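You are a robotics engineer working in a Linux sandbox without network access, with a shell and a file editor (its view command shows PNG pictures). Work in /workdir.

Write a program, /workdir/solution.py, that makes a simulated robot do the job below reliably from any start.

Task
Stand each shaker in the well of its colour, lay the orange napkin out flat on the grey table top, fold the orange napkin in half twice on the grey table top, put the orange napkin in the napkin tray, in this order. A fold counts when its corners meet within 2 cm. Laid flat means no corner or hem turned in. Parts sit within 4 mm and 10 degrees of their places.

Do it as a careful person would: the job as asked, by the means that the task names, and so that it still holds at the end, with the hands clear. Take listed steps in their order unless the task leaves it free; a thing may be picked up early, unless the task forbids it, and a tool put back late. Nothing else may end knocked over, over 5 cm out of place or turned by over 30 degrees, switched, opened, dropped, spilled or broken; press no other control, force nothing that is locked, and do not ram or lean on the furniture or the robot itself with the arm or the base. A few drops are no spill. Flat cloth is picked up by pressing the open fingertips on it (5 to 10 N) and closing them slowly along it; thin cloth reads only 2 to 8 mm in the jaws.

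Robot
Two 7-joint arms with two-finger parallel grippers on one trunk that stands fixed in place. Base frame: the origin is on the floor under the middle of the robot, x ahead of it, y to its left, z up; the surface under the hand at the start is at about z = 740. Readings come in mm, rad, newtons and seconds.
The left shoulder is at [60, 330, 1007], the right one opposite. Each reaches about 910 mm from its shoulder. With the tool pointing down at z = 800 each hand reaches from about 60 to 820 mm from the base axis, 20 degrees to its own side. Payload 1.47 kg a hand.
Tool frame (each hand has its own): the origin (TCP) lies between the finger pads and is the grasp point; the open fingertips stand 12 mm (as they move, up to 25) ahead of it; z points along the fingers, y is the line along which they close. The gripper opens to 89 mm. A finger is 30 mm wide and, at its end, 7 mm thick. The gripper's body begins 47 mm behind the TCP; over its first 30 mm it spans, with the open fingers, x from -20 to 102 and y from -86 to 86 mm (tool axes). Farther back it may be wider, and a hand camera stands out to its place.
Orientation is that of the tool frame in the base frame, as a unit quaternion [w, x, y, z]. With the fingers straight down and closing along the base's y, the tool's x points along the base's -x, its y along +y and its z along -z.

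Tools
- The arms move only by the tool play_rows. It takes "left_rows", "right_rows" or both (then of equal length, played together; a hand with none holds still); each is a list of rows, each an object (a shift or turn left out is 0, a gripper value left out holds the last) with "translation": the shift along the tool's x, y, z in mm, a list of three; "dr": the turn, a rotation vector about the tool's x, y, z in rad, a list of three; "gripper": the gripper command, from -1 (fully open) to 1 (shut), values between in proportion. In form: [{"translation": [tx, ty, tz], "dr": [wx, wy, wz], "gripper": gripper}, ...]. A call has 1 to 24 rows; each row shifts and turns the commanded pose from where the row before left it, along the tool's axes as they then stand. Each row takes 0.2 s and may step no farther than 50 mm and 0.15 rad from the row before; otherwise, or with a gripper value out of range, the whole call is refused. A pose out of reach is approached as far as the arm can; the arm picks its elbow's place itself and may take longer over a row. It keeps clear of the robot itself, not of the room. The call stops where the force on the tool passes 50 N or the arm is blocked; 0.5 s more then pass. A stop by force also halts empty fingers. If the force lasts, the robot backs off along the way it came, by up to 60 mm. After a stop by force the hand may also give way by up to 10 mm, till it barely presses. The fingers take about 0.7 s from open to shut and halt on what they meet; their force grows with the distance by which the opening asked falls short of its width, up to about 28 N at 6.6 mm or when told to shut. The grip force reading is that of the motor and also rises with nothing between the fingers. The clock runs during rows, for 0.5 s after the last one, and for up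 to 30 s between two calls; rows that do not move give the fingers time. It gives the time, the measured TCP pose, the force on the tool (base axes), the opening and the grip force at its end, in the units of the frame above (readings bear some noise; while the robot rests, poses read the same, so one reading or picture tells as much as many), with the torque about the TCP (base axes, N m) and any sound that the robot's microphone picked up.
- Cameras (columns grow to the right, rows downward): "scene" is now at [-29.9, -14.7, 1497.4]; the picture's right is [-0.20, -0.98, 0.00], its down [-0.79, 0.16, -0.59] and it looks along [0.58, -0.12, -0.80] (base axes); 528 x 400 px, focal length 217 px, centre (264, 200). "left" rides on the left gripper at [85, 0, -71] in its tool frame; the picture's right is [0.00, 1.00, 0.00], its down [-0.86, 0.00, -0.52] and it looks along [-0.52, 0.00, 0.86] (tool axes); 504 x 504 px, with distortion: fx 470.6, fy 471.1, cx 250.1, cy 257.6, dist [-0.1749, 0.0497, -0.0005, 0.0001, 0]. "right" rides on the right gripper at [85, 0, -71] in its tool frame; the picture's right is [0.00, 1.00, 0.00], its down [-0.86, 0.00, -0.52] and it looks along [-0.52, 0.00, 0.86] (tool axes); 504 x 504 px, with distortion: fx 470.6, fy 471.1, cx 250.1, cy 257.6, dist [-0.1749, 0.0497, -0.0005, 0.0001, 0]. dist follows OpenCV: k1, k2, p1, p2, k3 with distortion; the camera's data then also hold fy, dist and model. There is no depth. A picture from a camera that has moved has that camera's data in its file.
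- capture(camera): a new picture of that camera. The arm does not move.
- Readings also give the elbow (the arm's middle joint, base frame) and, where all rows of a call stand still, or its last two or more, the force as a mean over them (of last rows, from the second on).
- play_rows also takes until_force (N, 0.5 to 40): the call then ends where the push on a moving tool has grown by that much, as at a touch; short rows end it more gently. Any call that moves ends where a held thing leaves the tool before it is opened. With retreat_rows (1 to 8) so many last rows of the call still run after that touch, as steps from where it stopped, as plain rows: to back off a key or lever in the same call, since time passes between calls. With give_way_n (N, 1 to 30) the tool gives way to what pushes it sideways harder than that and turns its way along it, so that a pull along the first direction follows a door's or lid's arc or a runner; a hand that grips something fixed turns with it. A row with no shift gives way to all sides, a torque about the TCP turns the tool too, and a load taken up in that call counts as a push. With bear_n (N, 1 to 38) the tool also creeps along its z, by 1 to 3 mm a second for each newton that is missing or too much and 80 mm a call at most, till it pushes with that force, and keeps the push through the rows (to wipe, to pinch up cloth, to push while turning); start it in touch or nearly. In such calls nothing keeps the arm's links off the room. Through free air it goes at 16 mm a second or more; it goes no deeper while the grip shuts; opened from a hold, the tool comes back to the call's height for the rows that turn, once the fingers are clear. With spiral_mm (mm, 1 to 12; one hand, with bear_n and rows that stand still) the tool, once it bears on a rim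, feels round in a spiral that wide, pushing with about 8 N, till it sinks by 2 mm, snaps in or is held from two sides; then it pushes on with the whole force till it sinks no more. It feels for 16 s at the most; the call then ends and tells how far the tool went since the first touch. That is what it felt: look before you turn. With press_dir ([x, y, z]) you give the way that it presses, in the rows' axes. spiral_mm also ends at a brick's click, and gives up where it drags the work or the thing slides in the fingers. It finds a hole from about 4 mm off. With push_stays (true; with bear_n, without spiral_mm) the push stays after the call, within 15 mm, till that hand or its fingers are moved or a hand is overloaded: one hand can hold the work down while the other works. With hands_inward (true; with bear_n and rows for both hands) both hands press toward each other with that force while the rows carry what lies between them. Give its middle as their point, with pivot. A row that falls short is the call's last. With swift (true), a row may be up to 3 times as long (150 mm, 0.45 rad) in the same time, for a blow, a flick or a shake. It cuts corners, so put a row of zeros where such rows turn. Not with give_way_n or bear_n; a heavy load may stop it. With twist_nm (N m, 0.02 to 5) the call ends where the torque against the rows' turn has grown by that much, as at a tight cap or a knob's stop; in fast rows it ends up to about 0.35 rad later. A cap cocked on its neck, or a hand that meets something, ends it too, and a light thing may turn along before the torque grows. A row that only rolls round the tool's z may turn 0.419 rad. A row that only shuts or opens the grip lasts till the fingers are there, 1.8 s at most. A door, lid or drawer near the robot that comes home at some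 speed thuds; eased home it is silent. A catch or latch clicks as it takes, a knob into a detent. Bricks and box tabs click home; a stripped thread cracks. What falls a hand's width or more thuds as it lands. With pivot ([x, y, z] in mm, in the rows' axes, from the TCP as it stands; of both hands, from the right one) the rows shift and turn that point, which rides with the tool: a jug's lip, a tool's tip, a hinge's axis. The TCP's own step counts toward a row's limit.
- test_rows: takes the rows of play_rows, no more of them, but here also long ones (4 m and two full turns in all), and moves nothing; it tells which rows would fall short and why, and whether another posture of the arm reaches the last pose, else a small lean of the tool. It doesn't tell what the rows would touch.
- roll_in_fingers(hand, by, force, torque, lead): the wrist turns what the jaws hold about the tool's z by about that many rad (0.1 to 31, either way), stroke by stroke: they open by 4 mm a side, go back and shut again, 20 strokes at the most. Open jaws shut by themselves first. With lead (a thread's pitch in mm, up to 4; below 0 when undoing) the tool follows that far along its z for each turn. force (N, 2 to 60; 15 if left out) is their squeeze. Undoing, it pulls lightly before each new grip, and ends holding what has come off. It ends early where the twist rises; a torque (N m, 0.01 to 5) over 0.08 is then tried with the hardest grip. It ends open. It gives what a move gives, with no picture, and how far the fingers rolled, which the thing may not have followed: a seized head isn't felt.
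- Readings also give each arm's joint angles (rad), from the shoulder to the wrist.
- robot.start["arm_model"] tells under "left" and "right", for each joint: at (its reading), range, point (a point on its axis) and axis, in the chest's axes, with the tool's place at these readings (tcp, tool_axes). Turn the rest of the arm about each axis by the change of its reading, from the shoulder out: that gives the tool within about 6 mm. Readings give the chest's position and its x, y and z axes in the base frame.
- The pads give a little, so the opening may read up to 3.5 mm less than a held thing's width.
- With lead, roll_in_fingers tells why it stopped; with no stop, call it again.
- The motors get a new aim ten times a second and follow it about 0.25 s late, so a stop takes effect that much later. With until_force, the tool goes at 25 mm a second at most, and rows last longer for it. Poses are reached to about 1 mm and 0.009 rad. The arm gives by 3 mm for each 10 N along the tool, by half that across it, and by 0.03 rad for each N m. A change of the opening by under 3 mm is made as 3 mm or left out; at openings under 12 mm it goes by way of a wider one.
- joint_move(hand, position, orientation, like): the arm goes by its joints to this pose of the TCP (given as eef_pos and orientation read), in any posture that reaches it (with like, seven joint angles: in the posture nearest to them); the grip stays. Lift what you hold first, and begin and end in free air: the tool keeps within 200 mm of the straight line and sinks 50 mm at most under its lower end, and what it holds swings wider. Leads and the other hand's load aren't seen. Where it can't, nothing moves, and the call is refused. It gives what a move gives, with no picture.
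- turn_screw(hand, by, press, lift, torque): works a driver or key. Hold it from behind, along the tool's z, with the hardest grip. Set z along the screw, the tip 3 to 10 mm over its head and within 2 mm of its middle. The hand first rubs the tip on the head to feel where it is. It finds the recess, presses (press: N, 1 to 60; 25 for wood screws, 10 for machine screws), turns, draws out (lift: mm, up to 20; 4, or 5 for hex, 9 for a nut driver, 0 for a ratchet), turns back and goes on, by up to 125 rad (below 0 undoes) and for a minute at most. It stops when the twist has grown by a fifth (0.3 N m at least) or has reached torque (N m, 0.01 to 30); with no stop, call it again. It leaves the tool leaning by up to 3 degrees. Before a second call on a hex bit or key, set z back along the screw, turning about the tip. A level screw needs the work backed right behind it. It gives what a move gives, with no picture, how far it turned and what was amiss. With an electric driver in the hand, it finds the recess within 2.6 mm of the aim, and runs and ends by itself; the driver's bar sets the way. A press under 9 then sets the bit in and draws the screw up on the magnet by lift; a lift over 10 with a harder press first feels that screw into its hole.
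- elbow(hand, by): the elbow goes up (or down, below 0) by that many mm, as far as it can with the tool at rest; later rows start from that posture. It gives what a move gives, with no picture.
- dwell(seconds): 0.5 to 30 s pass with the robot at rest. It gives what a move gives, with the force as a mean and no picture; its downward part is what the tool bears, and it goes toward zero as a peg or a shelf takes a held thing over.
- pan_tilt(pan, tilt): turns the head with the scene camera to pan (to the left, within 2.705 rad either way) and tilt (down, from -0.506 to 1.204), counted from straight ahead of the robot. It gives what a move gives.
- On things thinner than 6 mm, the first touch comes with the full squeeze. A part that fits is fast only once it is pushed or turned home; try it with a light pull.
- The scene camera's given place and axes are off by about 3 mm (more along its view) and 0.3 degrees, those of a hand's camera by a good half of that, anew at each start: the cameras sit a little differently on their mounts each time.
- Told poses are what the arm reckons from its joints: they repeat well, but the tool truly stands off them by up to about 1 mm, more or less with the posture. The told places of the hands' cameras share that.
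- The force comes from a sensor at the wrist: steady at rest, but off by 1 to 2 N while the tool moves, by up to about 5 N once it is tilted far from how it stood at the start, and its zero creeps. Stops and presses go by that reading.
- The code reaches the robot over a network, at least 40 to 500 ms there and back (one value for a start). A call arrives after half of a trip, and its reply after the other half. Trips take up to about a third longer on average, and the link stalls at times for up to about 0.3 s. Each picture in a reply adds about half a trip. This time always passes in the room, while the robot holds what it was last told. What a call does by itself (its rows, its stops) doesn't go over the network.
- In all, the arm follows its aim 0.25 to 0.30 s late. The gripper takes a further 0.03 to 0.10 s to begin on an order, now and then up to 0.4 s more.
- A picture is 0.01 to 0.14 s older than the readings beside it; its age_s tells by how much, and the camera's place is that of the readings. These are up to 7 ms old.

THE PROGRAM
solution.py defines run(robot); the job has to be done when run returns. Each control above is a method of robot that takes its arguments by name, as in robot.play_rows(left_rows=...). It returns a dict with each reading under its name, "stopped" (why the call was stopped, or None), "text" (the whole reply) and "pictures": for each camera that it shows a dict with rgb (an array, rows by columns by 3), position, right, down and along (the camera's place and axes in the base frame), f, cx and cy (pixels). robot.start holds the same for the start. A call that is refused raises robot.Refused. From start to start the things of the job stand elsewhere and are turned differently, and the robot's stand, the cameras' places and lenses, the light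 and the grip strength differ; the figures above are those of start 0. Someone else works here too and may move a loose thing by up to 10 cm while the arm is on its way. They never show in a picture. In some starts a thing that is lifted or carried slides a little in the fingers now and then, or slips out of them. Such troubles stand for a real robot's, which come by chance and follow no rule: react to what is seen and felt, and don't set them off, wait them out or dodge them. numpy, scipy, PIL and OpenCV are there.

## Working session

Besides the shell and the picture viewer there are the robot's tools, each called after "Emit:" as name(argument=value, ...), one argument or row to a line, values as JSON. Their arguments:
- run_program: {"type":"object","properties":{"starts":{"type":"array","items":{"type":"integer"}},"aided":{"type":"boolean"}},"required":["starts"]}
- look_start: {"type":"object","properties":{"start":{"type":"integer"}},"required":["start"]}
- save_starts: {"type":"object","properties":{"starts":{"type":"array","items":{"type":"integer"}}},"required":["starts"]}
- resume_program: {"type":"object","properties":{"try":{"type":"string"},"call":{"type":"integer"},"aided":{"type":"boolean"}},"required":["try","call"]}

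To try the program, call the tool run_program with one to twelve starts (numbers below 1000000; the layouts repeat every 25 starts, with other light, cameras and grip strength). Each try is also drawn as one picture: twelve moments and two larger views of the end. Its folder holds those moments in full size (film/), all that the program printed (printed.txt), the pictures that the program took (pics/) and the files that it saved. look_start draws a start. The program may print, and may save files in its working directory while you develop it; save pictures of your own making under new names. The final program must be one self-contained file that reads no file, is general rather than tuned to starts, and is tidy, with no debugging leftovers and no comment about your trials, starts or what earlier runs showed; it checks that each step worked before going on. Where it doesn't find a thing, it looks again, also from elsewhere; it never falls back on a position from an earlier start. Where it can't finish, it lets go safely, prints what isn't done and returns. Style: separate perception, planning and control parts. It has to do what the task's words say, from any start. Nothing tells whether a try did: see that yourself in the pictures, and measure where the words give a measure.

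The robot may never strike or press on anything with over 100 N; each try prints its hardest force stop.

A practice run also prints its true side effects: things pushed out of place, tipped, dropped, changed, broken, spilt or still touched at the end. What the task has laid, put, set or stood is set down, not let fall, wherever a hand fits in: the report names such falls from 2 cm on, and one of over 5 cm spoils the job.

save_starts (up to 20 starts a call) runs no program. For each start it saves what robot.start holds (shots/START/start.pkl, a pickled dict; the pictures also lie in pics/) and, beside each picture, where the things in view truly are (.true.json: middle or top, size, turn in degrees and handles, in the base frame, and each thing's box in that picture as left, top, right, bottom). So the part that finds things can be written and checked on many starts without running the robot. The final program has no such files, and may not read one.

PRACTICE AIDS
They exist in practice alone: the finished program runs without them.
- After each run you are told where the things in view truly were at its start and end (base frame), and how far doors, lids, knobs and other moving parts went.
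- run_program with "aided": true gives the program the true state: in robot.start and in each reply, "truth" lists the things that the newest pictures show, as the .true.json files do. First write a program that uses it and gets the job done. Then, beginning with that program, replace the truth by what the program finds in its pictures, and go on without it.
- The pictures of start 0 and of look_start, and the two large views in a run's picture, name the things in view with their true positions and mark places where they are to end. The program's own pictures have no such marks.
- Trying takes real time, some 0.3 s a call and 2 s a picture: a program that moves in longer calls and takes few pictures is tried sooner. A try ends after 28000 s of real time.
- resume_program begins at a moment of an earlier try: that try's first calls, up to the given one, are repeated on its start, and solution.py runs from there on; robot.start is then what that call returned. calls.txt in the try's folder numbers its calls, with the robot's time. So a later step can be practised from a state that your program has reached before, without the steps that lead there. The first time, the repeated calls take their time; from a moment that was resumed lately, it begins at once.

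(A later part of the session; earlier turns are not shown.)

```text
         for share in np.linspace(0, 1, int(norm(end - start) / 10 + norm(turn) * 8) + 2):
-            if world.clearance(start + share * (end - start) + points @ (frame @ turn_matrix(share * turn)).T, (colour,)) < room:
+            placed = start + share * (end - start) + points @ (frame @ turn_matrix(share * turn)).T
+            if world.clearance(placed, (colour,)) < room:
                 return False
@@ -179,3 +181,4 @@
     spots = free_spots(world, world.standing[colour][:2])[:3]
-    return next(filter(None, (plan_transfer(world, colour, at_height(spot, TABLE_Z + SHAKER_HEIGHT)) for spot in spots)), None)
+    plans = (plan_transfer(world, colour, at_height(spot, TABLE_Z + SHAKER_HEIGHT)) for spot in spots)
+    return next(filter(None, plans), None)
 
@@ -216,3 +219,4 @@
     """How awkward a grasp of a lying shaker is; infinite if it cannot be made."""
-    if abs(wrap(azimuth(frame[:, 0]) - outward_yaw(hand, position))) > 2.6 or reach_margin(hand, position, frame) < 20.0:
+    swing = wrap(azimuth(frame[:, 0]) - outward_yaw(hand, position))
+    if abs(swing) > 2.6 or reach_margin(hand, position, frame) < 20.0:
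         return math.inf
@@ -222,3 +226,3 @@
 def lying_carries(world, colour, shaker, hand, grasp, width, tilts, end_height):
-    """Free carries from this grasp, each with its spot and its turn; the tool goes from the first tilt to the second."""
+    """Free carries from this grasp, each with its spot and its turn; the tool goes from one tilt to the other."""
     position, frame = grasp
@@ -228,3 +232,4 @@
     load = (shaker_points(centre, at_height(heading(shaker.yaw), 0.0)) - position) @ frame
-    for level, spot, aside in product((TABLE_Z + 62.0, TABLE_Z + 125.0), free_spots(world, EASY_SPOT)[:12], (0.0, 0.6, -0.6)):
+    levels, spots = (TABLE_Z + 62.0, TABLE_Z + 125.0), free_spots(world, EASY_SPOT)[:12]
+    for level, spot, aside in product(levels, spots, (0.0, 0.6, -0.6)):
         yaw = outward_yaw(hand, spot) + aside
@@ -249,4 +254,8 @@
     """The carry that turns a lying shaker upright, or None."""
-    return next((carry for _, hand, grasp in cap_grasps(world, colour, shaker) for carry, _, _ in lying_carries(
-        world, colour, shaker, hand, grasp, 2 * SHAKER_RADIUS, (LYING_TILT, LYING_TILT + math.pi / 2), SHAKER_HEIGHT / 2)), None)
+    tilts = (LYING_TILT, LYING_TILT + math.pi / 2)
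+    for _, hand, grasp in cap_grasps(world, colour, shaker):
+        for carry, _, _ in lying_carries(world, colour, shaker, hand, grasp, 2 * SHAKER_RADIUS, tilts,
+                                         SHAKER_HEIGHT / 2):
+            return carry
+    return None
 
@@ -254,3 +263,3 @@
 def plan_relay(world, colour):
-    """The carry that takes a lying shaker across or by its ends, and lays it where it can be turned upright; or None."""
+    """The carry that takes a lying shaker anyhow and lays it where it can be turned upright, or None."""
     shaker, grasps = world.lying[colour], []
@@ -260,3 +269,4 @@
         grasp = at_height(shaker.centre, shaker.top - SHAKER_RADIUS) - (11.0 + 5.0 * tilt) * frame[:, 2], frame
-        cost = grasp_cost(world, colour, hand, *grasp, width) + 2.0 * tilt + quarter % 2 + world.chance.uniform(0.0, 1.0)
+        cost = grasp_cost(world, colour, hand, *grasp, width) + 2.0 * tilt + quarter % 2
+        cost += world.chance.uniform(0.0, 1.0)
         if cost < math.inf:
--- src_bak14/e_clothplan.py	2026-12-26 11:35:52.925070907 +0000
+++ src/e_clothplan.py	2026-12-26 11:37:10.146767482 +0000
@@ -2,3 +2,4 @@
 
-TIP_PINCHES = {"all layers": (-6.0, 40.0), "deeper": (-6.0, 48.0), "top layer": (10.0, 56.0)}   # both fingers' way in from the tip
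+TIP_PINCHES = {                     # both fingers' way in from the tip
+    "all layers": (-6.0, 40.0), "deeper": (-6.0, 48.0), "top layer": (10.0, 56.0)}
 SURE_PAIR = 4.5                     # up to this doubt, two corners are taken at once
@@ -13,3 +14,3 @@
 HEM_DEPTH = 46.0                    # and the inner one stands this far inside
-CORNER_DEPTHS = (27.0, 31.0, 35.0, 40.0)    # in turn; the deeper a pinch on the closed corner, the more it draws the top layer
+CORNER_DEPTHS = (27.0, 31.0, 35.0, 40.0)    # in turn; a deep pinch on the closed corner draws the top layer
 LAYER = 0.85                        # the cloth's thickness under a fingertip
@@ -17,3 +18,4 @@
 FLIP_FALL = ((0.92, 0.35, 0.25), (1.11, 0.0, 0.5))   # place and height in radii about the fold's line, and the lean
-TRAY_WAY = ((0, 12), (10, 16), (50, 34), (110, 50), (170, 50), (232, 44), (255, 16))   # distance before the end, fingertips' height
+TRAY_WAY = (                        # distance before the end, and the fingertips' height
+    (0, 12), (10, 16), (50, 34), (110, 50), (170, 50), (232, 44), (255, 16))
 TRAY_CHECKS = (232, 170, 110)       # there the hand is turned so that the napkin trails in line
@@ -123,3 +125,4 @@
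 def square_of(area):
-    return Quad(np.array([area.point(*NAPKIN_SIDE / 2 * np.array(signs)) for signs in ((-1, 1), (-1, -1), (1, -1), (1, 1))]))
+    signs = np.array([(-1, 1), (-1, -1), (1, -1), (1, 1)])
+    return Quad(np.array([area.point(*offset) for offset in NAPKIN_SIDE / 2 * signs]))
 
@@ -140,9 +143,16 @@
         landing = points + 50.0 * heading(yaw)      # the hem first meets the table this far beyond
-        elbow_room = np.min([world.stand.distance(landing), world.tray.distance(landing) + 10.0, world.tray.distance(points) - 10.0], (0, 2))
< truncated lines 216-266 >
...rst.tip))).max() / 10.0 + max(0.0, 0.92 - share) * 15.0
+        bulge = np.abs((hem - first.tip) @ left_of(unit(second.tip - first.tip))).max()
+        doubt += bulge / 10.0 + max(0.0, 0.92 - share) * 15.0
     return doubt
@@ -302,3 +317,4 @@
 
-    A skew shifts the upper half sideways in the first fold. It must not overhang toward the tray, where the second begins.
+    A skew shifts the upper half sideways in the first fold.
+    It must not overhang toward the tray, where the second fold begins.
     """
@@ -313,3 +329,4 @@
         start, outward = quad.corners[k] - 34.0 * quad.diagonal(k), quad.diagonal(k)
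-        strokes[hand] = Stroke(start, start + (abs(error) / 2 + 1.5) * outward, closing_yaw(outward, outward_yaw(hand, start)), (0.0, 0.0))
+        yaw = closing_yaw(outward, outward_yaw(hand, start))
+        strokes[hand] = Stroke(start, start + (abs(error) / 2 + 1.5) * outward, yaw, (0.0, 0.0))
     return strokes if can_press(world, strokes) else None
@@ -335,5 +352,7 @@
     points = {hand: end - SIDES[hand] * FOLD_INSET * across for hand, end in ends.items()}
-    pinches = {hand: Stroke(point, point, azimuth(SIDES[hand] * across), (FOLD_GAP, 0.0)) for hand, point in points.items()}
+    pinches = {hand: Stroke(point, point, azimuth(SIDES[hand] * across), (FOLD_GAP, 0.0))
+               for hand, point in points.items()}
     lead = -left_of(across)
-    return Fold(pinches, lead, area.point(55.0), wrap(area.yaw - azimuth(lead)), 0.6) if can_press(world, pinches) else None
+    fold = Fold(pinches, lead, area.point(55.0), wrap(area.yaw - azimuth(lead)), 0.6)
+    return fold if can_press(world, pinches) else None
 
@@ -356,3 +375,4 @@
     def pose(self, place, height, lean):
-        return reaching_pose(self.hand, self.strip.centre + place * self.radius * self.ahead, max(height * self.radius, 14.0),
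+        xy = self.strip.centre + place * self.radius * self.ahead
+        return reaching_pose(self.hand, xy, max(height * self.radius, 14.0),
                              leaned(tool_frame(self.pinch.yaw), self.ahead, lean))
@@ -365,3 +385,3 @@
     def leaving(self):
-        """Poses and openings by which the lower finger stays while the upper lets the hem spring open, and strokes it down."""
+        """Poses and openings: the lower finger stays while the upper lets the hem spring open and strokes it down."""
         landing, frame = self.pose(*FLIP_FALL[-1])
@@ -369,4 +389,4 @@
         way = [(3.0 * k, k, 11.0 * k) for k in range(1, 6)] + [(66.0, 10.0, 55.0), (76.0, 46.0, 55.0)]
-        return [(landing + at_height(on * self.ahead, rise) + gap / 2 * upward + (tip_length(0.0) - tip_length(gap)) * frame[:, 2], frame, gap)
-                for on, rise, gap in way]
+        return [(landing + at_height(on * self.ahead, rise) + gap / 2 * upward
+                 + (tip_length(0.0) - tip_length(gap)) * frame[:, 2], frame, gap) for on, rise, gap in way]
 
@@ -380,4 +400,6 @@
         for hand in sorted(HANDS, key=lambda hand: -SIDES[hand] * strip.centre[1]):
-            pinch = edge_pinch(edge, outward, closing_yaw(outward, outward_yaw(hand, strip.centre)), (-SWEEP_LEAD, HEM_DEPTH), 2)
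-            if all(pinch_cost(world, hand, point, pinch.yaw) < math.inf for point in (pinch.start, 2 * strip.centre - pinch.start)):
+            yaw = closing_yaw(outward, outward_yaw(hand, strip.centre))
+            pinch = edge_pinch(edge, outward, yaw, (-SWEEP_LEAD, HEM_DEPTH), 2)
+            ends = (pinch.start, 2 * strip.centre - pinch.start)
+            if all(pinch_cost(world, hand, point, yaw) < math.inf for point in ends):
                 return Flip(hand, pinch, strip)
@@ -423,3 +445,4 @@
     def room(run):
-        way = np.vstack([np.linspace(end, tray.centre - run * ahead, 8) for end in (quad.centre, tray.centre - least * ahead)])
+        ends = (quad.centre, tray.centre - least * ahead)
+        way = np.vstack([np.linspace(end, tray.centre - run * ahead, 8) for end in ends])
         return min(SURVEY_GRID.read(world.bare, way).min(), 100.0) + run / 100
--- src_bak14/f_control.py	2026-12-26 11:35:52.924979336 +0000
+++ src/f_control.py	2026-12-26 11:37:10.147701291 +0000
@@ -104,4 +104,5 @@
         x, y, z, w = Rotation.from_matrix(frame).as_quat().tolist()
+        goal = at_height(position, max(position[2], SWING_Z))
         with suppress(self.robot.Refused):
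-            self._take(self.robot.joint_move(hand=hand, position=at_height(position, max(position[2], SWING_Z)).tolist(),
+            self._take(self.robot.joint_move(hand=hand, position=goal.tolist(),
                                              orientation=[w, x, y, z], like=EASY_POSTURE))
@@ -115,3 +116,3 @@
     def travel(self, goals, gap=None, descent=0.0):
-        """Take empty hands to {hand: (position, frame)} over the things on the table, able to descend so far from there.
+        """Take empty hands to {hand: (position, frame)} over the things on the table, able to descend so far there.
 
@@ -122,6 +123,8 @@
                 self.swing(hand, *goals[hand])
-        if not all(self.is_at(hand, *goal) and (gap is None or abs(self.gap(hand) - gap) < 3.0) for hand, goal in goals.items()):
+        if not all(self.is_at(hand, *goal) and (gap is None or abs(self.gap(hand) - gap) < 3.0)
+                   for hand, goal in goals.items()):
             self.glide(goals, gap)
         for hand, (position, frame) in goals.items():
-            if not self.is_at(hand, position, frame) or descent and not self.can_reach(hand, position - descent * UP, frame):
+            is_there = self.is_at(hand, position, frame)
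+            if not is_there or descent and not self.can_reach(hand, position - descent * UP, frame):
                 self.swing(hand, position, frame)
--- src_bak14/g_shakers.py	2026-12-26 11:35:52.924995628 +0000
+++ src/g_shakers.py	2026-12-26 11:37:10.147188834 +0000
@@ -33,6 +33,9 @@
         return missing
-    world.standing = name_shakers(above + [slanted], standing_caps(above, world.table, world.stand), world.standing, world.stand)
-    lying = {colour: find_lying(above, colour, world.table, world.stand) for colour in COLOURS if colour not in world.standing}
+    caps = standing_caps(above, world.table, world.stand)
+    world.standing = name_shakers(above + [slanted], caps, world.standing, world.stand)
+    lying = {colour: find_lying(above, colour, world.table, world.stand)
+             for colour in COLOURS if colour not in world.standing}
     world.lying = {colour: shaker for colour, shaker in lying.items() if shaker}
-    world.bare = bare_table(above + [slanted], world.table, [slab for slab in (world.stand, world.tray) if slab], world.bare)
+    slabs = [slab for slab in (world.stand, world.tray) if slab]
+    world.bare = bare_table(above + [slanted], world.table, slabs, world.bare)
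     return missing + [f"{colour} shaker" for colour, shaker in lying.items() if not shaker]
--- src_bak14/h_cloth.py	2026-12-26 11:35:52.925041278 +0000
+++ src/h_cloth.py	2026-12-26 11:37:10.147448647 +0000
@@ -63,4 +63,4 @@
     """Both hands' poses at the ends of a held hem that lies square to this yaw."""
-    return {hand: reaching_pose(hand, middle + SIDES[hand] * span / 2 * left_of(heading(yaw)), height, tool_frame(yaws[hand]))
-            for hand in HANDS}
+    half = span / 2 * left_of(heading(yaw))
+    return {hand: reaching_pose(hand, middle + SIDES[hand] * half, height, tool_frame(yaws[hand])) for hand in HANDS}
 
@@ -70,3 +70,4 @@
     def tension():
-        arms.move({hand: [Step(*pose), Step(rows=3)] for hand, pose in hem_poses(middle, yaw, span, 330.0, yaws).items()})
+        poses = hem_poses(middle, yaw, span, 330.0, yaws)
+        arms.move({hand: [Step(*pose), Step(rows=3)] for hand, pose in poses.items()})
         return (arms.force("right") - arms.force("left"))[:2] @ left_of(heading(yaw)) / 2
@@ -88,4 +89,6 @@
     depths = {first: take_corner(arms, world, napkin, first, plan.corners[first], plan.yaws[first], plan.face)}
-    arms.carry_cloth([{first: aside_pose(arms.fingertips(first)[:2], arms.pose(first)[1], corner_point(plan.corners[second]))}], 25.0)
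-    depths[second] = take_corner(arms, world, napkin, second, plan.corners[second], plan.yaws[second], plan.face, drawing=True)
+    other = corner_point(plan.corners[second])
+    arms.carry_cloth([{first: aside_pose(arms.fingertips(first)[:2], arms.pose(first)[1], other)}], 25.0)
+    depths[second] = take_corner(arms, world, napkin, second, plan.corners[second], plan.yaws[second], plan.face,
+                                 drawing=True)
     tips = {hand: arms.fingertips(hand)[:2] for hand in HANDS}
@@ -101,3 +104,4 @@
         yaws = {hand: plan.yaws[hand] + share * (plan.laid_yaws[hand] - plan.yaws[hand]) for hand in HANDS}
-        way.append(hem_poses(start + share * (hang - start), start_yaw + share * wrap(area.yaw - start_yaw), span, height, yaws))
+        yaw = start_yaw + share * wrap(area.yaw - start_yaw)
+        way.append(hem_poses(start + share * (hang - start), yaw, span, height, yaws))
     arms.carry_cloth(way, 30.0)
@@ -107,4 +111,4 @@
     length = NAPKIN_SIDE / math.sqrt(2) if is_diagonal else 0.5 * span + 115.0
-    way = [hem_poses(area.point(plan.lead * (length - 122.0 - before)), area.yaw, span, max(height, 4.0), plan.laid_yaws)
-           for before, height in laying_way(length, 65.0)]
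+    way = [hem_poses(area.point(plan.lead * (length - 122.0 - before)), area.yaw, span, max(height, 4.0),
+                     plan.laid_yaws) for before, height in laying_way(length, 65.0)]
     arms.carry_cloth(way[:1], 25.0)
@@ -114,4 +118,5 @@
     gap = max(depths.values()) + 8.0
-    arms.rub({hand: Stroke(np.zeros(2), (gap / 2 + 2.0) * laid_outward(area, hand, plan.lead), plan.laid_yaws[hand], (0.0, gap))
-              for hand in HANDS}, 6.0, bearing=False)
+    ends = {hand: (gap / 2 + 2.0) * laid_outward(area, hand, plan.lead) for hand in HANDS}
+    arms.rub({hand: Stroke(np.zeros(2), end, plan.laid_yaws[hand], (0.0, gap)) for hand, end in ends.items()},
+             6.0, bearing=False)
     arms.lift(30.0, *HANDS)
@@ -123,4 +128,4 @@
     across = -unit(napkin.quad.sides[0])
-    arms.travel({hand: (at_height(napkin.centre + SIDES[hand] * 165.0 * across, TABLE_Z + 350.0), tool_frame(azimuth(SIDES[hand] * across)))
-                 for hand in HANDS}, FULL_GAP)
+    arms.travel({hand: (at_height(napkin.centre + SIDES[hand] * 165.0 * across, TABLE_Z + 350.0),
+                        tool_frame(azimuth(SIDES[hand] * across))) for hand in HANDS}, FULL_GAP)
     views = [Napkin(arms.look(hand), napkin.grid, napkin.z) for hand in HANDS]
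@@ -192,3 +197,4 @@
     hand, tip, yaw = plan
-    arms.make_way(other_hand(hand), min(tip.tip, world.work_area.point(0.0, -SIDES[hand] * 150.0), key=lambda xy: SIDES[hand] * xy[1]))
+    places = (tip.tip, world.work_area.point(0.0, -SIDES[hand] * 150.0))
+    arms.make_way(other_hand(hand), min(places, key=lambda xy: SIDES[hand] * xy[1]))
     take_corner(arms, world, napkin, hand, tip, yaw)
@@ -209,3 +215,4 @@
     if holding:
-        arms.move({hand: [Step(arms.position(hand) - max(arms.fingertips(hand)[2] - TABLE_Z - 10.0, 0.0) * UP)] for hand in holding}, pace=20.0)
+        drops = {hand: max(arms.fingertips(hand)[2] - TABLE_Z - 10.0, 0.0) for hand in holding}
+        arms.move({hand: [Step(arms.position(hand) - drop * UP)] for hand, drop in drops.items()}, pace=20.0)
         arms.set_gap(48.0, *holding)
@@ -220,3 +227,4 @@
         if norm(goal - napkin.centre) < 60.0:
-            goal = goal + 60.0 * unit(min(napkin.corners, key=lambda corner: corner.doubt, default=napkin.blunt_corner(0)).outward)
+            surest = min(napkin.corners, key=lambda corner: corner.doubt, default=napkin.blunt_corner(0))
+            goal = goal + 60.0 * unit(surest.outward)
         if slide := plan_slide(world, napkin, goal):
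@@ -231,3 +239,4 @@
     cramped = any(corner_pinch(world, napkin.quad, job.corner)[0] == math.inf for job in jobs or [])
-    if jobs is not None and norm(goal - napkin.centre) > (8.0 if cramped else 40.0) and (slide := plan_slide(world, napkin, goal)):
+    astray = jobs is not None and norm(goal - napkin.centre) > (8.0 if cramped else 40.0)
+    if astray and (slide := plan_slide(world, napkin, goal)):
         slide_napkin(arms, world, napkin, *slide)
@@ -236,3 +245,3 @@
             touch_up(arms, world, napkin, job)
-    elif jobs is None and is_spread(napkin):    # a tip that does not yield is tucked under, so the napkin is turned over
+    elif jobs is None and is_spread(napkin):    # a tip that does not yield is tucked under: turn the napkin over
         open_up(arms, world, napkin, face=-1.0)
@@ -277,6 +286,8 @@
         spin = turn_matrix(turn * UP)[:2, :2]
-        return {hand: reaching_pose(hand, point + spin @ (pinch.start - middle), height, leaned(tool_frame(pinch.yaw + turn), ahead, lean))
+        return {hand: reaching_pose(hand, point + spin @ (pinch.start - middle), height,
+                                    leaned(tool_frame(pinch.yaw + turn), ahead, lean))
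                 for hand, pinch in fold.pinches.items()}
 
-    way = [poses(fold.end - before * ahead, max(height, 8.0), fold.turn, fold.lean * np.interp(height, (0, 25, 55), (1, 0.67, 0)))
+    way = [poses(fold.end - before * ahead, max(height, 8.0), fold.turn,
+                 fold.lean * np.interp(height, (0, 25, 55), (1, 0.67, 0)))
            for before, height in laying_way(FOLD_HANG, 50.0)]
@@ -284,4 +295,6 @@
     arms.carry_cloth(way[1:], 16.0)
-    leaving = [poses(fold.end + beyond * ahead, height, fold.turn, fold.lean) for beyond, height in ((28.0, 22.0), (36.0, 60.0))]
-    arms.move({hand: [Step(gap=18.0), Step(rows=2), *(Step(*waypoint[hand]) for waypoint in leaving)] for hand in HANDS}, pace=10.0)
+    leaving = [poses(fold.end + beyond * ahead, height, fold.turn, fold.lean)
+               for beyond, height in ((28.0, 22.0), (36.0, 60.0))]
+    arms.move({hand: [Step(gap=18.0), Step(rows=2), *(Step(*waypoint[hand]) for waypoint in leaving)]
+               for hand in HANDS}, pace=10.0)
     world.napkin, world.creases, world.hangs, world.tried = fold.end - 50.0 * ahead, [ahead], 0, []
@@ -307,4 +320,6 @@
     shift = flip.correction(corner_shift(arms.look(hand), flip.strip, [2, 3], napkin.z))
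-    arms.carry_cloth([{hand: (position + shift, frame)} for position, frame in (flip.pose(*point) for point in FLIP_FALL)], 14.0)
-    arms.move({hand: [Step(position + shift, frame, gap, rows=2) for position, frame, gap in flip.leaving()]}, pace=10.0)
+    fall = [flip.pose(*point) for point in FLIP_FALL]
+    arms.carry_cloth([{hand: (position + shift, frame)} for position, frame in fall], 14.0)
+    leaving = [Step(position + shift, frame, gap, rows=2) for position, frame, gap in flip.leaving()]
+    arms.move({hand: leaving}, pace=10.0)
     world.napkin, world.presses = flip.strip.centre + NAPKIN_SIDE / 4 * flip.ahead, 0
```

Emit:
run_program(
  starts=[121,122,124,118,123,109,100,103,106,112,114,117],
)

```text
start 121: the program ran to its end; ended at 578 s after 292 calls; force stops 0; side effects: none; picture: runs/082_start121/film.png
truly, at the start (base frame, mm): cruet stand middle [769.0, -183.0, 751.0], turned 103.0 degrees; paprika shaker middle [420.0, -84.0, 772.0], turned 16.0 degrees; garlic shaker middle [536.0, -214.0, 772.0], turned 81.0 degrees; parsley shaker middle [513.0, -85.0, 772.0], turned 100.0 degrees; pepper shaker middle [693.0, 45.0, 772.0], turned 76.0 degrees; sea salt shaker middle [502.0, 17.0, 772.0], turned -158.0 degrees; orange napkin middle [356.0, -336.0, 756.0], its own corners [[298.0, -271.0, 741.0], [289.0, -424.0, 754.0], [399.0, -413.0, 741.0], [424.0, -256.0, 741.0]], 37% lying open; grey table top top [580.0, 175.0, 740.0], turned 90.0 degrees; napkin tray top [590.0, -370.0, 745.0], turned -90.0 degrees; napkin tray middle [590.0, -370.0, 752.0], turned -90.0 degrees; teal t-shirt middle [491.0, 310.0, 742.0], its own corners (two of the hem, then the upper outer ends) [[259.0, 144.0, 742.0], [259.0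, 477.0, 742.0], [606.0, 563.0, 743.0], [606.0, 58.0, 743.0]], the middle of its top edge [694.0, 310.0, 742.0], 100% lying open; spacer sleeve middle [425.0, -715.0, 753.0], turned -90.0 degrees; spacer sleeve middle [475.0, -715.0, 753.0], turned -90.0 degrees; thumb nut middle [535.0, -715.0, 748.0], turned 90.0 degrees
truly, at the end (base frame, mm): cruet stand middle [769.0, -183.0, 751.0], turned 103.0 degrees; paprika shaker middle [796.0, -291.0, 780.0], turned -16.0 degrees; garlic shaker middle [783.0, -237.0, 780.0], turned 24.0 degrees; parsley shaker middle [770.0, -182.0, 780.0], turned 23.0 degrees; pepper shaker middle [757.0, -128.0, 780.0], turned 2.0 degrees; sea salt shaker middle [744.0, -74.0, 780.0], turned -174.0 degrees; orange napkin middle [585.0, -376.0, 748.0], its own corners [[512.0, -318.0, 747.0], [520.0, -311.0, 747.0], [521.0, -314.0, 752.0], [511.0, -324.0, 746.0]], 27% lying open; grey table top top [580.0, 175.0, 740.0], turned 90.0 degrees; napkin tray top [590.0, -370.0, 745.0], turned -90.0 degrees; teal t-shirt middle [491.0, 310.0, 742.0], its own corners (two of the hem, then the upper outer ends) [[259.0, 144.0, 742.0], [259.0, 477.0, 742.0], [606.0, 563.0, 743.0], [606.0, 58.0, 743.0]], the middle of its top edge [694.0, 310.0, 742.0], 100% lying open; napkin tray middle [590.0, -370.0, 752.0], turned -90.0 degrees

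start 122: the program ran to its end; ended at 580 s after 338 calls; force stops 0; side effects: none; picture: runs/082_start122/film.png
truly, at the start (base frame, mm): cruet stand middle [735.0, -155.0, 751.0], turned -90.0 degrees; paprika shaker middle [634.0, -156.0, 772.0], turned -97.0 degrees; garlic shaker middle [863.0, -182.0, 772.0], turned 147.0 degrees; parsley shaker middle [725.0, 56.0, 772.0], turned -86.0 degrees; pepper shaker middle [546.0, -161.0, 772.0], turned -33.0 degrees; sea salt shaker middle [576.0, -86.0, 772.0], turned 7.0 degrees; orange napkin middle [398.0, -393.0, 757.0], its own corners [[376.0, -305.0, 748.0], [326.0, -451.0, 745.0], [402.0, -476.0, 741.0], [475.0, -295.0, 741.0]], 36% lying open; grey table top top [630.0, 125.0, 740.0], turned 90.0 degrees; napkin tray top [679.0, -423.0, 745.0], turned -92.0 degrees; teal t-shirt middle [541.0, 260.0, 742.0], its own corners (two of the hem, then the upper outer ends) [[309.0, 94.0, 742.0], [309.0, 427.0, 742.0], [656.0, 513.0, 743.0], [656.0, 8.0, 743.0]], the middle of its top edge [744.0, 260.0, 742.0], 100% lying open; napkin tray middle [679.0, -423.0, 752.0], turned -92.0 degrees
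truly, at the end (base frame, mm): cruet stand middle [735.0, -155.0, 751.0], turned -90.0 degrees; paprika shaker middle [735.0, -43.0, 780.0], turned -81.0 degrees; garlic shaker middle [735.0, -100.0, 780.0], turned -143.0 degrees; parsley shaker middle [736.0, -154.0, 780.0], turned -42.0 degrees; pepper shaker middle [735.0, -210.0, 780.0], turned 15.0 degrees; sea salt shaker middle [734.0, -267.0, 780.0], turned 57.0 degrees; orange napkin middle [669.0, -433.0, 748.0], its own corners [[592.0, -381.0, 750.0], [602.0, -375.0, 749.0], [602.0, -377.0, 750.0], [591.0, -385.0, 749.0]], 27% lying open; grey table top top [630.0, 125.0, 740.0], turned 90.0 degrees; napkin tray top [679.0, -423.0, 745.0], turned -92.0 degrees; teal t-shirt middle [541.0, 260.0, 742.0], its own corners (two of the hem, then the upper outer ends) [[309.0, 94.0, 742.0], [309.0, 427.0, 742.0], [656.0, 513.0, 743.0], [656.0, 8.0, 743.0]], the middle of its top edge [744.0, 260.0, 742.0], 100% lying open; folded teal t-shirt middle [475.0, 641.0, 771.0], turned -89.0 degrees
Trying again: the red shaker is not where it stood

start 124: the program ran to its end; ended at 604 s after 336 calls; force stops 0; side effects: none; picture: runs/082_start124/film.png
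truly, at the start (base frame, mm): cruet stand middle [685.0, -105.0, 751.0], turned -90.0 degrees; paprika shaker middle [790.0, 33.0, 772.0], turned 119.0 degrees; garlic shaker middle [403.0, -65.0, 772.0], turned -72.0 degrees; parsley shaker middle [792.0, -172.0, 772.0], turned 175.0 degrees; pepper shaker middle [580.0, -71.0, 772.0], turned -49.0 degrees; sea salt shaker middle [462.0, 62.0, 772.0], turned 109.0 degrees; orange napkin middle [344.0, -369.0, 756.0], its own corners [[296.0, -286.0, 741.0], [260.0, -437.0, 748.0], [391.0, -466.0, 741.0], [405.0, -292.0, 741.0]], 37% lying open; grey table top top [580.0, 175.0, 740.0], turned 90.0 degrees; napkin tray top [630.0, -370.0, 745.0], turned -92.0 degrees; napkin tray middle [630.0, -370.0, 752.0], turned -92.0 degrees; teal t-shirt middle [491.0, 310.0, 742.0], its own corners (two of the hem, then the upper outer ends) [[259.0, 144.0, 742.0], [259.0, 477.0, 742.0], [606.0, 563.0, 743.0], [606.0, 58.0, 743.0]], the middle of its top edge [694.0, 310.0, 742.0], 100% lying open
truly, at the end (base frame, mm): cruet stand middle [685.0, -105.0, 751.0], turned -90.0 degrees; paprika shaker middle [686.0, 7.0, 780.0], turned 114.0 degrees; garlic shaker middle [685.0, -49.0, 780.0], turned -46.0 degrees; parsley shaker middle [685.0, -105.0, 780.0], turned -127.0 degrees; pepper shaker middle [685.0, -161.0, 780.0], turned -13.0 degrees; sea salt shaker middle [685.0, -218.0, 780.0], turned 140.0 degrees; orange napkin middle [621.0, -373.0, 747.0], its own corners [[555.0, -312.0, 746.0], [556.0, -309.0, 748.0], [556.0, -316.0, 757.0], [552.0, -313.0, 746.0]], 27% lying open; grey table top top [580.0, 175.0, 740.0], turned 90.0 degrees; napkin tray top [630.0, -370.0, 745.0], turned -92.0 degrees; teal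 t-shirt middle [491.0, 310.0, 742.0], its own corners (two of the hem, then the upper outer ends) [[259.0, 144.0, 742.0], [259.0, 477.0, 742.0], [606.0, 563.0, 743.0], [606.0, 58.0, 743.0]], the middle of its top edge [694.0, 310.0, 742.0], 100% lying open
Trying again: the blue shaker has slipped in the fingers

start 118: the program ran to its end; ended at 826 s after 422 calls; force stops 0; side effects: none; picture: runs/082_start118/film.png
truly, at the start (base frame, mm): cruet stand middle [876.0, 118.0, 751.0], turned 45.0 degrees; paprika shaker middle [593.0, 105.0, 772.0], turned -43.0 degrees; garlic shaker middle [689.0, -5.0, 772.0], turned -81.0 degrees; parsley shaker middle [706.0, 187.0, 772.0], turned -30.0 degrees; pepper shaker middle [678.0, 123.0, 772.0], turned 90.0 degrees; sea salt shaker middle [563.0, 280.0, 772.0], turned 175.0 degrees; orange napkin middle [463.0, -144.0, 753.0], its own corners [[393.0, -52.0, 750.0], [374.0, -214.0, 743.0], [541.0, -239.0, 741.0], [505.0, -91.0, 741.0]], 42% lying open; grey table top top [680.0, 375.0, 740.0], turned 90.0 degrees; napkin tray top [690.0, -170.0, 745.0], turned -90.0 degrees; napkin tray middle [690.0, -170.0, 752.0], turned -90.0 degrees
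truly, at the end (base frame, mm): cruet stand middle [869.0, 126.0, 751.0], turned 47.0 degrees; paprika shaker middle [793.0, 44.0, 780.0], turned -49.0 degrees; garlic shaker middle [830.0, 86.0, 780.0], turned -95.0 degrees; parsley shaker middle [869.0, 126.0, 780.0], turned -64.0 degrees; pepper shaker middle [907.0, 167.0, 780.0], turned 65.0 degrees; sea salt shaker middle [945.0, 208.0, 780.0], turned 162.0 degrees; orange napkin middle [695.0, -167.0, 748.0], its own corners [[631.0, -101.0, 748.0], [632.0, -99.0, 748.0], [630.0, -109.0, 755.0], [630.0, -103.0, 747.0]], 26% lying open; grey table top top [680.0, 375.0, 740.0], turned 90.0 degrees; napkin tray top [690.0, -170.0, 745.0], turned -90.0 degrees; spacer sleeve middle [525.0, -515.0, 753.0], turned -90.0 degrees; spacer sleeve middle [575.0, -515.0, 753.0], turned -90.0 degrees

start 123: the program ran to its end; ended at 587 s after 352 calls; force stops 0; side effects: none; picture: runs/082_start123/film.png
truly, at the start (base frame, mm): cruet stand middle [867.0, 118.0, 751.0], turned -35.0 degrees; paprika shaker middle [687.0, 47.0, 772.0], turned -78.0 degrees; garlic shaker middle [617.0, -63.0, 772.0], turned -15.0 degrees; parsley shaker middle [661.0, 165.0, 772.0], turned 148.0 degrees; pepper shaker middle [554.0, 37.0, 772.0], turned 97.0 degrees; sea salt shaker middle [476.0, 172.0, 772.0], turned 56.0 degrees; orange napkin middle [458.0, -216.0, 755.0], its own corners [[406.0, -155.0, 741.0], [416.0, -294.0, 742.0], [513.0, -300.0, 741.0], [493.0, -86.0, 741.0]], 38% lying open; grey table top top [680.0, 325.0, 740.0], turned 90.0 degrees; napkin tray top [711.0, -220.0, 745.0], turned -92.0 degrees; napkin tray middle [711.0, -220.0, 752.0], turned -92.0 degrees;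 teal t-shirt middle [591.0, 460.0, 742.0], its own corners (two of the hem, then the upper outer ends) [[359.0, 294.0, 742.0], [359.0, 627.0, 742.0], [706.0, 713.0, 743.0], [706.0, 208.0, 743.0]], the middle of its top edge [794.0, 460.0, 742.0], 100% lying open
truly, at the end (base frame, mm): cruet stand middle [864.0, 112.0, 751.0], turned -36.0 degrees; paprika shaker middle [773.0, 178.0, 780.0], turned -69.0 degrees; garlic shaker middle [819.0, 145.0, 780.0], turned 3.0 degrees; parsley shaker middle [863.0, 112.0, 780.0], turned 149.0 degrees; pepper shaker middle [910.0, 80.0, 780.0], turned 108.0 degrees; sea salt shaker middle [954.0, 47.0, 780.0], turned 39.0 degrees; orange napkin middle [703.0, -233.0, 749.0], its own corners [[631.0, -177.0, 746.0], [632.0, -173.0, 747.0], [634.0, -179.0, 755.0], [630.0, -178.0, 746.0]], 26% lying open; grey table top top [680.0, 325.0, 740.0], turned 90.0 degrees; napkin tray top [711.0, -220.0, 745.0], turned -92.0 degrees; spacer sleeve middle [525.0, -565.0, 753.0], turned -90.0 degrees; teal t-shirt middle [591.0, 460.0, 742.0], its own corners (two of the hem, then the upper outer ends) [[359.0, 294.0, 742.0], [359.0, 627.0, 742.0], [706.0, 713.0, 743.0], [706.0, 208.0, 743.0]], the middle of its top edge [794.0, 460.0, 742.0], 100% lying open
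Trying again: the yellow shaker is not where it stood

start 109: the program ran to its end; ended at 1587 s after 939 calls; force stops 0; side effects: none; picture: runs/082_start109/film.png
truly, at the start (base frame, mm): cruet stand middle [649.0, -193.0, 751.0], turned -6.0 degrees; paprika shaker middle [706.0, -105.0, 772.0], turned -100.0 degrees; garlic shaker middle [508.0, -56.0, 772.0], turned 15.0 degrees; parsley shaker middle [557.0, 16.0, 772.0], turned -12.0 degrees; pepper shaker middle [802.0, -61.0, 772.0], turned 115.0 degrees; sea salt shaker middle [625.0, 29.0, 772.0], turned 90.0 degrees; orange napkin middle [382.0, -374.0, 754.0], its own corners [[335.0, -281.0, 741.0], [318.0, -434.0, 744.0], [413.0, -469.0, 741.0], [411.0, -260.0, 741.0]], 37% lying open; grey table top top [580.0, 175.0, 740.0], turned 90.0 degrees; napkin tray top [630.0, -361.0, 745.0], turned -88.0 degrees; teal t-shirt middle [491.0, 310.0, 742.0], its own corners (two of the hem, then the upper outer ends) [[259.0, 144.0, 742.0], [259.0, 477.0, 742.0], [606.0, 563.0, 743.0], [606.0, 58.0, 743.0]], the middle of its top edge [694.0, 310.0, 742.0], 100% lying open; napkin tray middle [630.0, -361.0, 752.0], turned -88.0 degrees
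truly, at the end (base frame, mm): cruet stand middle [648.0, -191.0, 751.0], turned -6.0 degrees; paprika shaker middle [538.0, -179.0, 780.0], turned -101.0 degrees; garlic shaker middle [594.0, -185.0, 780.0], turned 0.0 degrees; parsley shaker middle [649.0, -190.0, 780.0], turned -34.0 degrees; pepper shaker middle [704.0, -196.0, 780.0], turned 107.0 degrees; sea salt shaker middle [761.0, -202.0, 780.0], turned 69.0 degrees; orange napkin middle [620.0, -365.0, 749.0], its own corners [[557.0, -308.0, 761.0], [543.0, -317.0, 746.0], [544.0, -311.0, 752.0], [556.0, -306.0, 764.0]], 27% lying open; grey table top top [580.0, 175.0, 740.0], turned 90.0 degrees; napkin tray top [630.0, -361.0, 745.0], turned -88.0 degrees; teal t-shirt middle [491.0, 310.0, 742.0], its own corners (two of the hem, then the upper outer ends) [[259.0, 144.0, 742.0], [259.0, 477.0, 742.0], [606.0, 563.0, 742.0], [606.0, 58.0, 742.0]], the middle of its top edge [694.0, 310.0, 742.0], 100% lying open
Trying again: the napkin has been moved
Trying again: the napkin has been moved
Trying again: the napkin has been moved

start 100: the program ran to its end; ended at 1498 s after 752 calls; force stops 0; side effects: none; picture: runs/082_start100/film.png
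truly, at the start (base frame, mm): cruet stand middle [794.0, -65.0, 751.0], turned -49.0 degrees; paprika shaker middle [384.0, -34.0, 772.0], turned -34.0 degrees; garlic shaker middle [606.0, -70.0, 772.0], turned 75.0 degrees; parsley shaker middle [504.0, -34.0, 772.0], turned -74.0 degrees; pepper shaker middle [609.0, -213.0, 772.0], turned 83.0 degrees; sea salt shaker middle [479.0, -123.0, 772.0], turned 113.0 degrees; orange napkin middle [325.0, -372.0, 754.0], its own corners [[277.0, -294.0, 741.0], [265.0, -444.0, 743.0], [394.0, -494.0, 741.0], [396.0, -248.0, 741.0]], 44% lying open; grey table top top [580.0, 175.0, 740.0], turned 90.0 degrees; napkin tray top [590.0, -370.0, 745.0], turned -90.0 degrees; napkin tray middle [590.0, -370.0, 752.0], turned -90.0 degrees; spacer sleeve middle [475.0, -715.0, 753.0], turned -90.0 degrees; teal t-shirt middle [491.0, 310.0, 742.0], its own corners (two of the hem, then the upper outer ends) [[260.0, 143.0, 742.0], [260.0, 476.0, 742.0], [606.0, 562.0, 743.0], [606.0, 58.0, 743.0]], the middle of its top edge [694.0, 310.0, 742.0], 100% lying open; thumb nut middle [535.0, -715.0, 748.0], turned 90.0 degrees; thumb nut middle [595.0, -715.0, 748.0], turned 90.0 degrees
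truly, at the end (base frame, mm): cruet stand middle [794.0, -65.0, 751.0], turned -49.0 degrees; paprika shaker middle [384.0, -34.0, 772.0], turned -34.0 degrees; garlic shaker middle [606.0, -70.0, 772.0], turned 75.0 degrees; parsley shaker middle [504.0, -34.0, 772.0], turned -74.0 degrees; pepper shaker middle [469.0, 29.0, 758.0], turned 169.0 degrees; sea salt shaker middle [868.0, -149.0, 780.0], turned 99.0 degrees; orange napkin middle [325.0, -372.0, 754.0], its own corners [[277.0, -294.0, 741.0], [265.0, -444.0, 743.0], [394.0, -494.0, 741.0], [396.0, -248.0, 741.0]], 44% lying open; grey table top top [580.0, 175.0, 740.0], turned 90.0 degrees; napkin tray top [590.0, -370.0, 745.0], turned -90.0 degrees; teal t-shirt middle [491.0, 310.0, 742.0], its own corners (two of the hem, then the upper outer ends) [[260.0, 143.0, 742.0], [260.0, 476.0, 742.0], [606.0, 562.0, 743.0], [606.0, 58.0, 743.0]], the middle of its top edge [694.0, 310.0, 742.0], 100% lying open; napkin tray middle [590.0, -370.0, 752.0], turned -90.0 degrees
Trying again: the black shaker has slipped in the fingers
Trying again: the fingers met something on their way round the black shaker
Trying again: the fingers met something on their way round the black shaker
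Trying again: the fingers met something on their way round the black shaker
Trying again: the fingers met something on their way round the black shaker
Trying again: the fingers met something on their way round the black shaker
Trying again: the fingers met something on their way round the black shaker
Trying again: the fingers met something on their way round the black shaker
Trying again: the fingers met something on their way round the black shaker
Trying again: the fingers met something on their way round the black shaker
Trying again: the fingers met something on their way round the black shaker
Trying again: the fingers met something on their way round the black shaker
Trying again: the fingers met something on their way round the black shaker
Trying again: the fingers met something on their way round the black shaker
Trying again: the fingers met something on their way round the black shaker
Trying again: the fingers met something on their way round the black shaker
Trying again: the fingers met something on their way round the black shaker
Trying again: the fingers met something on their way round the black shaker
Trying again: the fingers met something on their way round the black shaker
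Trying again: the fingers met something on their way round the black shaker
Trying again: the fingers met something on their way round the black shaker
Trying again: the fingers met something on their way round the black shaker
Trying again: the fingers met something on their way round the black shaker
Not done: stand each shaker in its well; make room for the napkin; lay the napkin flat, fold it twice and put it in the tray; see that the stand is in its place and the shakers in their wells

start 103: the program ran to its end; ended at 883 s after 537 calls; force stops 0; side effects: none; picture: runs/082_start103/film.png
truly, at the start (base frame, mm): cruet stand middle [685.0, -105.0, 751.0], turned -90.0 degrees; paprika shaker middle [570.0, -19.0, 772.0], turned -158.0 degrees; garlic shaker middle [865.0, -95.0, 772.0], turned -122.0 degrees; parsley shaker middle [605.0, -84.0, 772.0], turned -32.0 degrees; pepper shaker middle [469.0, -112.0, 772.0], turned 122.0 degrees; sea salt shaker middle [503.0, -191.0, 772.0], turned -37.0 degrees; orange napkin middle [359.0, -329.0, 754.0], its own corners [[270.0, -247.0, 741.0], [290.0, -402.0, 743.0], [429.0, -437.0, 741.0], [431.0, -249.0, 741.0]], 40% lying open; grey table top top [580.0, 175.0, 740.0], turned 90.0 degrees; napkin tray top [605.0, -369.0, 745.0], turned -93.0 degrees; teal t-shirt middle [491.0, 310.0, 742.0], its own corners (two of the hem, then the upper outer ends) [[259.0, 144.0, 742.0], [259.0, 477.0, 742.0], [606.0, 563.0, 743.0], [606.0, 58.0, 743.0]], the middle of its top edge [694.0, 310.0, 742.0], 100% lying open; napkin tray middle [605.0, -369.0, 752.0], turned -93.0 degrees
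truly, at the end (base frame, mm): cruet stand middle [685.0, -105.0, 751.0], turned -90.0 degrees; paprika shaker middle [685.0, 8.0, 780.0], turned -160.0 degrees; garlic shaker middle [685.0, -48.0, 780.0], turned -64.0 degrees; parsley shaker middle [686.0, -104.0, 780.0], turned 14.0 degrees; pepper shaker middle [686.0, -160.0, 780.0], turned 159.0 degrees; sea salt shaker middle [685.0, -217.0, 780.0], turned 5.0 degrees; orange napkin middle [602.0, -368.0, 749.0], its own corners [[541.0, -299.0, 746.0], [542.0, -300.0, 753.0], [543.0, -296.0, 753.0], [545.0, -304.0, 754.0]], 27% lying open; grey table top top [580.0, 175.0, 740.0], turned 90.0 degrees; napkin tray top [605.0, -369.0, 745.0], turned -93.0 degrees; teal t-shirt middle [491.0, 310.0, 742.0], its own corners (two of the hem, then the upper outer ends) [[259.0, 144.0, 742.0], [259.0, 477.0, 742.0], [606.0, 563.0, 743.0], [606.0, 58.0, 743.0]], the middle of its top edge [694.0, 310.0, 742.0], 100% lying open
Trying again: the napkin has been moved

start 106: the program ran to its end; ended at 506 s after 296 calls; force stops 0; side effects: none; picture: runs/082_start106/film.png
truly, at the start (base frame, mm): cruet stand middle [757.0, 0.0, 751.0], turned -81.0 degrees; paprika shaker middle [654.0, -14.0, 772.0], turned 57.0 degrees; garlic shaker middle [537.0, -115.0, 772.0], turned -55.0 degrees; parsley shaker middle [447.0, 65.0, 772.0], turned -18.0 degrees; pepper shaker middle [499.0, -54.0, 772.0], turned -5.0 degrees; sea salt shaker middle [532.0, 37.0, 772.0], turned -165.0 degrees; orange napkin middle [372.0, -375.0, 754.0], its own corners [[322.0, -294.0, 741.0], [294.0, -443.0, 743.0], [432.0, -479.0, 741.0], [455.0, -282.0, 741.0]], 43% lying open; grey table top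 top [580.0, 175.0, 740.0], turned 90.0 degrees; napkin tray top [590.0, -370.0, 745.0], turned -90.0 degrees; teal t-shirt middle [491.0, 310.0, 742.0], its own corners (two of the hem, then the upper outer ends) [[259.0, 144.0, 742.0], [259.0, 477.0, 742.0], [606.0, 563.0, 743.0], [606.0, 58.0, 743.0]], the middle of its top edge [694.0, 310.0, 742.0], 100% lying open; napkin tray middle [590.0, -370.0, 752.0], turned -90.0 degrees
truly, at the end (base frame, mm): cruet stand middle [758.0, 0.0, 751.0], turned -81.0 degrees; paprika shaker middle [740.0, 111.0, 780.0], turned 29.0 degrees; garlic shaker middle [750.0, 55.0, 780.0], turned -63.0 degrees; parsley shaker middle [758.0, 1.0, 780.0], turned -10.0 degrees; pepper shaker middle [766.0, -54.0, 780.0], turned 33.0 degrees; sea salt shaker middle [775.0, -109.0, 780.0], turned -126.0 degrees; orange napkin middle [581.0, -374.0, 748.0], its own corners [[508.0, -319.0, 747.0], [516.0, -308.0, 746.0], [517.0, -312.0, 751.0], [506.0, -321.0, 746.0]], 27% lying open; grey table top top [580.0, 175.0, 740.0], turned 90.0 degrees; napkin tray top [590.0, -370.0, 745.0], turned -90.0 degrees; teal t-shirt middle [491.0, 310.0, 742.0], its own corners (two of the hem, then the upper outer ends) [[259.0, 144.0, 742.0], [259.0, 477.0, 742.0], [606.0, 563.0, 743.0], [606.0, 58.0, 743.0]], the middle of its top edge [694.0, 310.0, 742.0], 100% lying open; napkin tray middle [590.0, -370.0, 752.0], turned -90.0 degrees

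start 112: the program ran to its end; ended at 1123 s after 664 calls; force stops 0; side effects: none; picture: runs/082_start112/film.png
truly, at the start (base frame, mm): cruet stand middle [672.0, -203.0, 751.0], turned -88.0 degrees; paprika shaker middle [768.0, -151.0, 772.0], turned -132.0 degrees; garlic shaker middle [847.0, -157.0, 772.0], turned -164.0 degrees; parsley shaker middle [504.0, -286.0, 772.0], turned -68.0 degrees; pepper shaker middle [542.0, -194.0, 772.0], turned -106.0 degrees; sea salt shaker middle [594.0, -84.0, 772.0], turned -30.0 degrees; orange napkin middle [350.0, -409.0, 754.0], its own corners [[337.0, -328.0, 741.0], [250.0, -456.0, 763.0], [376.0, -502.0, 741.0], [440.0, -330.0, 741.0]], 39% lying open; grey table top top [580.0, 75.0, 740.0], turned 90.0 degrees; napkin tray top [610.0, -473.0, 745.0], turned -88.0 degrees; teal t-shirt middle [491.0, 210.0, 742.0], its own corners (two of the hem, then the upper outer ends) [[260.0, 44.0, 742.0], [259.0, 377.0, 742.0], [606.0, 463.0, 743.0], [606.0, -42.0, 743.0]], the middle of its top edge [694.0, 210.0, 742.0], 100% lying open; napkin tray middle [610.0, -473.0, 752.0], turned -88.0 degrees
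truly, at the end (base frame, mm): cruet stand middle [672.0, -203.0, 751.0], turned -88.0 degrees; paprika shaker middle [669.0, -90.0, 780.0], turned -124.0 degrees; garlic shaker middle [670.0, -147.0, 780.0], turned -98.0 degrees; parsley shaker middle [671.0, -203.0, 780.0], turned -7.0 degrees; pepper shaker middle [673.0, -258.0, 780.0], turned -56.0 degrees; sea salt shaker middle [675.0, -315.0, 780.0], turned -130.0 degrees; orange napkin middle [604.0, -486.0, 748.0], its own corners [[533.0, -429.0, 748.0], [534.0, -439.0, 753.0], [529.0, -436.0, 746.0], [526.0, -430.0, 748.0]], 26% lying open; grey table top top [580.0, 75.0, 740.0], turned 90.0 degrees; napkin tray top [610.0, -473.0, 745.0], turned -88.0 degrees; folded teal t-shirt middle [425.0, 590.0, 771.0], turned -89.0 degrees; folded teal t-shirt middle [435.0, 595.0, 750.0], turned -91.0 degrees; teal t-shirt middle [491.0, 210.0, 742.0], its own corners (two of the hem, then the upper outer ends) [[260.0, 44.0, 742.0], [259.0, 377.0, 742.0], [606.0, 463.0, 743.0], [606.0, -42.0, 743.0]], the middle of its top edge [694.0, 210.0, 742.0], 100% lying open
Trying again: the green shaker has slipped in the fingers
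Trying again: the blue shaker has slipped in the fingers

start 114: the program ran to its end; ended at 529 s after 323 calls; force stops 0; side effects: none; picture: runs/082_start114/film.png
truly, at the start (base frame, mm): cruet stand middle [792.0, -183.0, 751.0], turned 81.0 degrees; paprika shaker middle [600.0, -107.0, 772.0], turned -132.0 degrees; garlic shaker middle [605.0, -34.0, 772.0], turned -126.0 degrees; parsley shaker middle [675.0, -25.0, 772.0], turned -64.0 degrees; pepper shaker middle [499.0, -217.0, 772.0], turned -119.0 degrees; sea salt shaker middle [543.0, 4.0, 772.0], turned -90.0 degrees; orange napkin middle [338.0, -382.0, 755.0], its own corners [[295.0, -296.0, 759.0], [249.0, -442.0, 743.0], [396.0, -486.0, 741.0], [372.0, -272.0, 741.0]], 39% lying open; grey table top top [580.0, 175.0, 740.0], turned 90.0 degrees; napkin tray top [590.0, -370.0, 745.0], turned -90.0 degrees; napkin tray middle [590.0, -370.0, 752.0], turned -90.0 degrees; spacer sleeve middle [425.0, -715.0, 753.0], turned -90.0 degrees; teal t-shirt middle [491.0, 310.0, 742.0], its own corners (two of the hem, then the upper outer ends) [[260.0, 143.0, 742.0], [260.0, 476.0, 742.0], [606.0, 562.0, 743.0], [606.0, 58.0, 743.0]], the middle of its top edge [694.0, 310.0, 742.0], 100% lying open
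truly, at the end (base frame, mm): cruet stand middle [792.0, -183.0, 751.0], turned 81.0 degrees; paprika shaker middle [775.0, -292.0, 780.0], turned -101.0 degrees; garlic shaker middle [782.0, -237.0, 780.0], turned -107.0 degrees; parsley shaker middle [791.0, -182.0, 780.0], turned -38.0 degrees; pepper shaker middle [801.0, -126.0, 780.0], turned -78.0 degrees; sea salt shaker middle [811.0, -73.0, 780.0], turned -115.0 degrees; orange napkin middle [588.0, -372.0, 748.0], its own corners [[520.0, -309.0, 746.0], [521.0, -311.0, 749.0], [522.0, -320.0, 757.0], [519.0, -311.0, 746.0]], 27% lying open; grey table top top [580.0, 175.0, 740.0], turned 90.0 degrees; napkin tray top [590.0, -370.0, 745.0], turned -90.0 degrees; teal t-shirt middle [491.0, 310.0, 742.0], its own corners (two of the hem, then the upper outer ends) [[260.0, 143.0, 742.0], [260.0, 476.0, 742.0], [606.0, 562.0, 743.0], [606.0, 58.0, 743.0]], the middle of its top edge [694.0, 310.0, 742.0], 100% lying open; napkin tray middle [590.0, -370.0, 752.0], turned -90.0 degrees
Trying again: the napkin has been moved

start 117: the program ran to its end; ended at 596 s after 359 calls; force stops 0; side effects: none; picture: runs/082_start117/film.png
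truly, at the start (base frame, mm): cruet stand middle [812.0, -68.0, 751.0], turned 112.0 degrees; paprika shaker middle [617.0, -54.0, 772.0], turned -102.0 degrees; garlic shaker middle [439.0, 35.0, 772.0], turned -160.0 degrees; parsley shaker middle [645.0, 27.0, 772.0], turned -142.0 degrees; pepper shaker middle [452.0, -43.0, 772.0], turned 34.0 degrees; sea salt shaker middle [536.0, -126.0, 772.0], turned 91.0 degrees; orange napkin middle [354.0, -374.0, 756.0], its own corners [[326.0, -283.0, 741.0], [288.0, -430.0, 743.0], [391.0, -483.0, 741.0], [439.0, -285.0, 741.0]], 39% lying open; grey table top top [580.0, 175.0, 740.0], turned 90.0 degrees; napkin tray top [642.0, -341.0, 745.0], turned -93.0 degrees; teal t-shirt middle [491.0, 310.0, 742.0], its own corners (two of the hem, then the upper outer ends) [[259.0, 144.0, 742.0], [259.0, 477.0, 742.0], [606.0, 563.0, 743.0], [606.0, 58.0, 743.0]], the middle of its top edge [694.0, 310.0, 742.0], 100% lying open; napkin tray middle [642.0, -341.0, 752.0], turned -93.0 degrees
truly, at the end (base frame, mm): cruet stand middle [812.0, -68.0, 751.0], turned 112.0 degrees; paprika shaker middle [854.0, -171.0, 780.0], turned -117.0 degrees; garlic shaker middle [833.0, -119.0, 780.0], turned 171.0 degrees; parsley shaker middle [813.0, -67.0, 780.0], turned -154.0 degrees; pepper shaker middle [792.0, -15.0, 780.0], turned 23.0 degrees; sea salt shaker middle [771.0, 37.0, 780.0], turned 93.0 degrees; orange napkin middle [621.0, -334.0, 748.0], its own corners [[554.0, -277.0, 764.0], [551.0, -280.0, 768.0], [552.0, -287.0, 767.0], [554.0, -279.0, 757.0]], 26% lying open; grey table top top [580.0, 175.0, 740.0], turned 90.0 degrees; napkin tray top [642.0, -341.0, 745.0], turned -93.0 degrees; teal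 t-shirt middle [491.0, 310.0, 742.0], its own corners (two of the hem, then the upper outer ends) [[259.0, 144.0, 742.0], [259.0, 477.0, 742.0], [606.0, 563.0, 743.0], [606.0, 58.0, 743.0]], the middle of its top edge [694.0, 310.0, 742.0], 100% lying open
```

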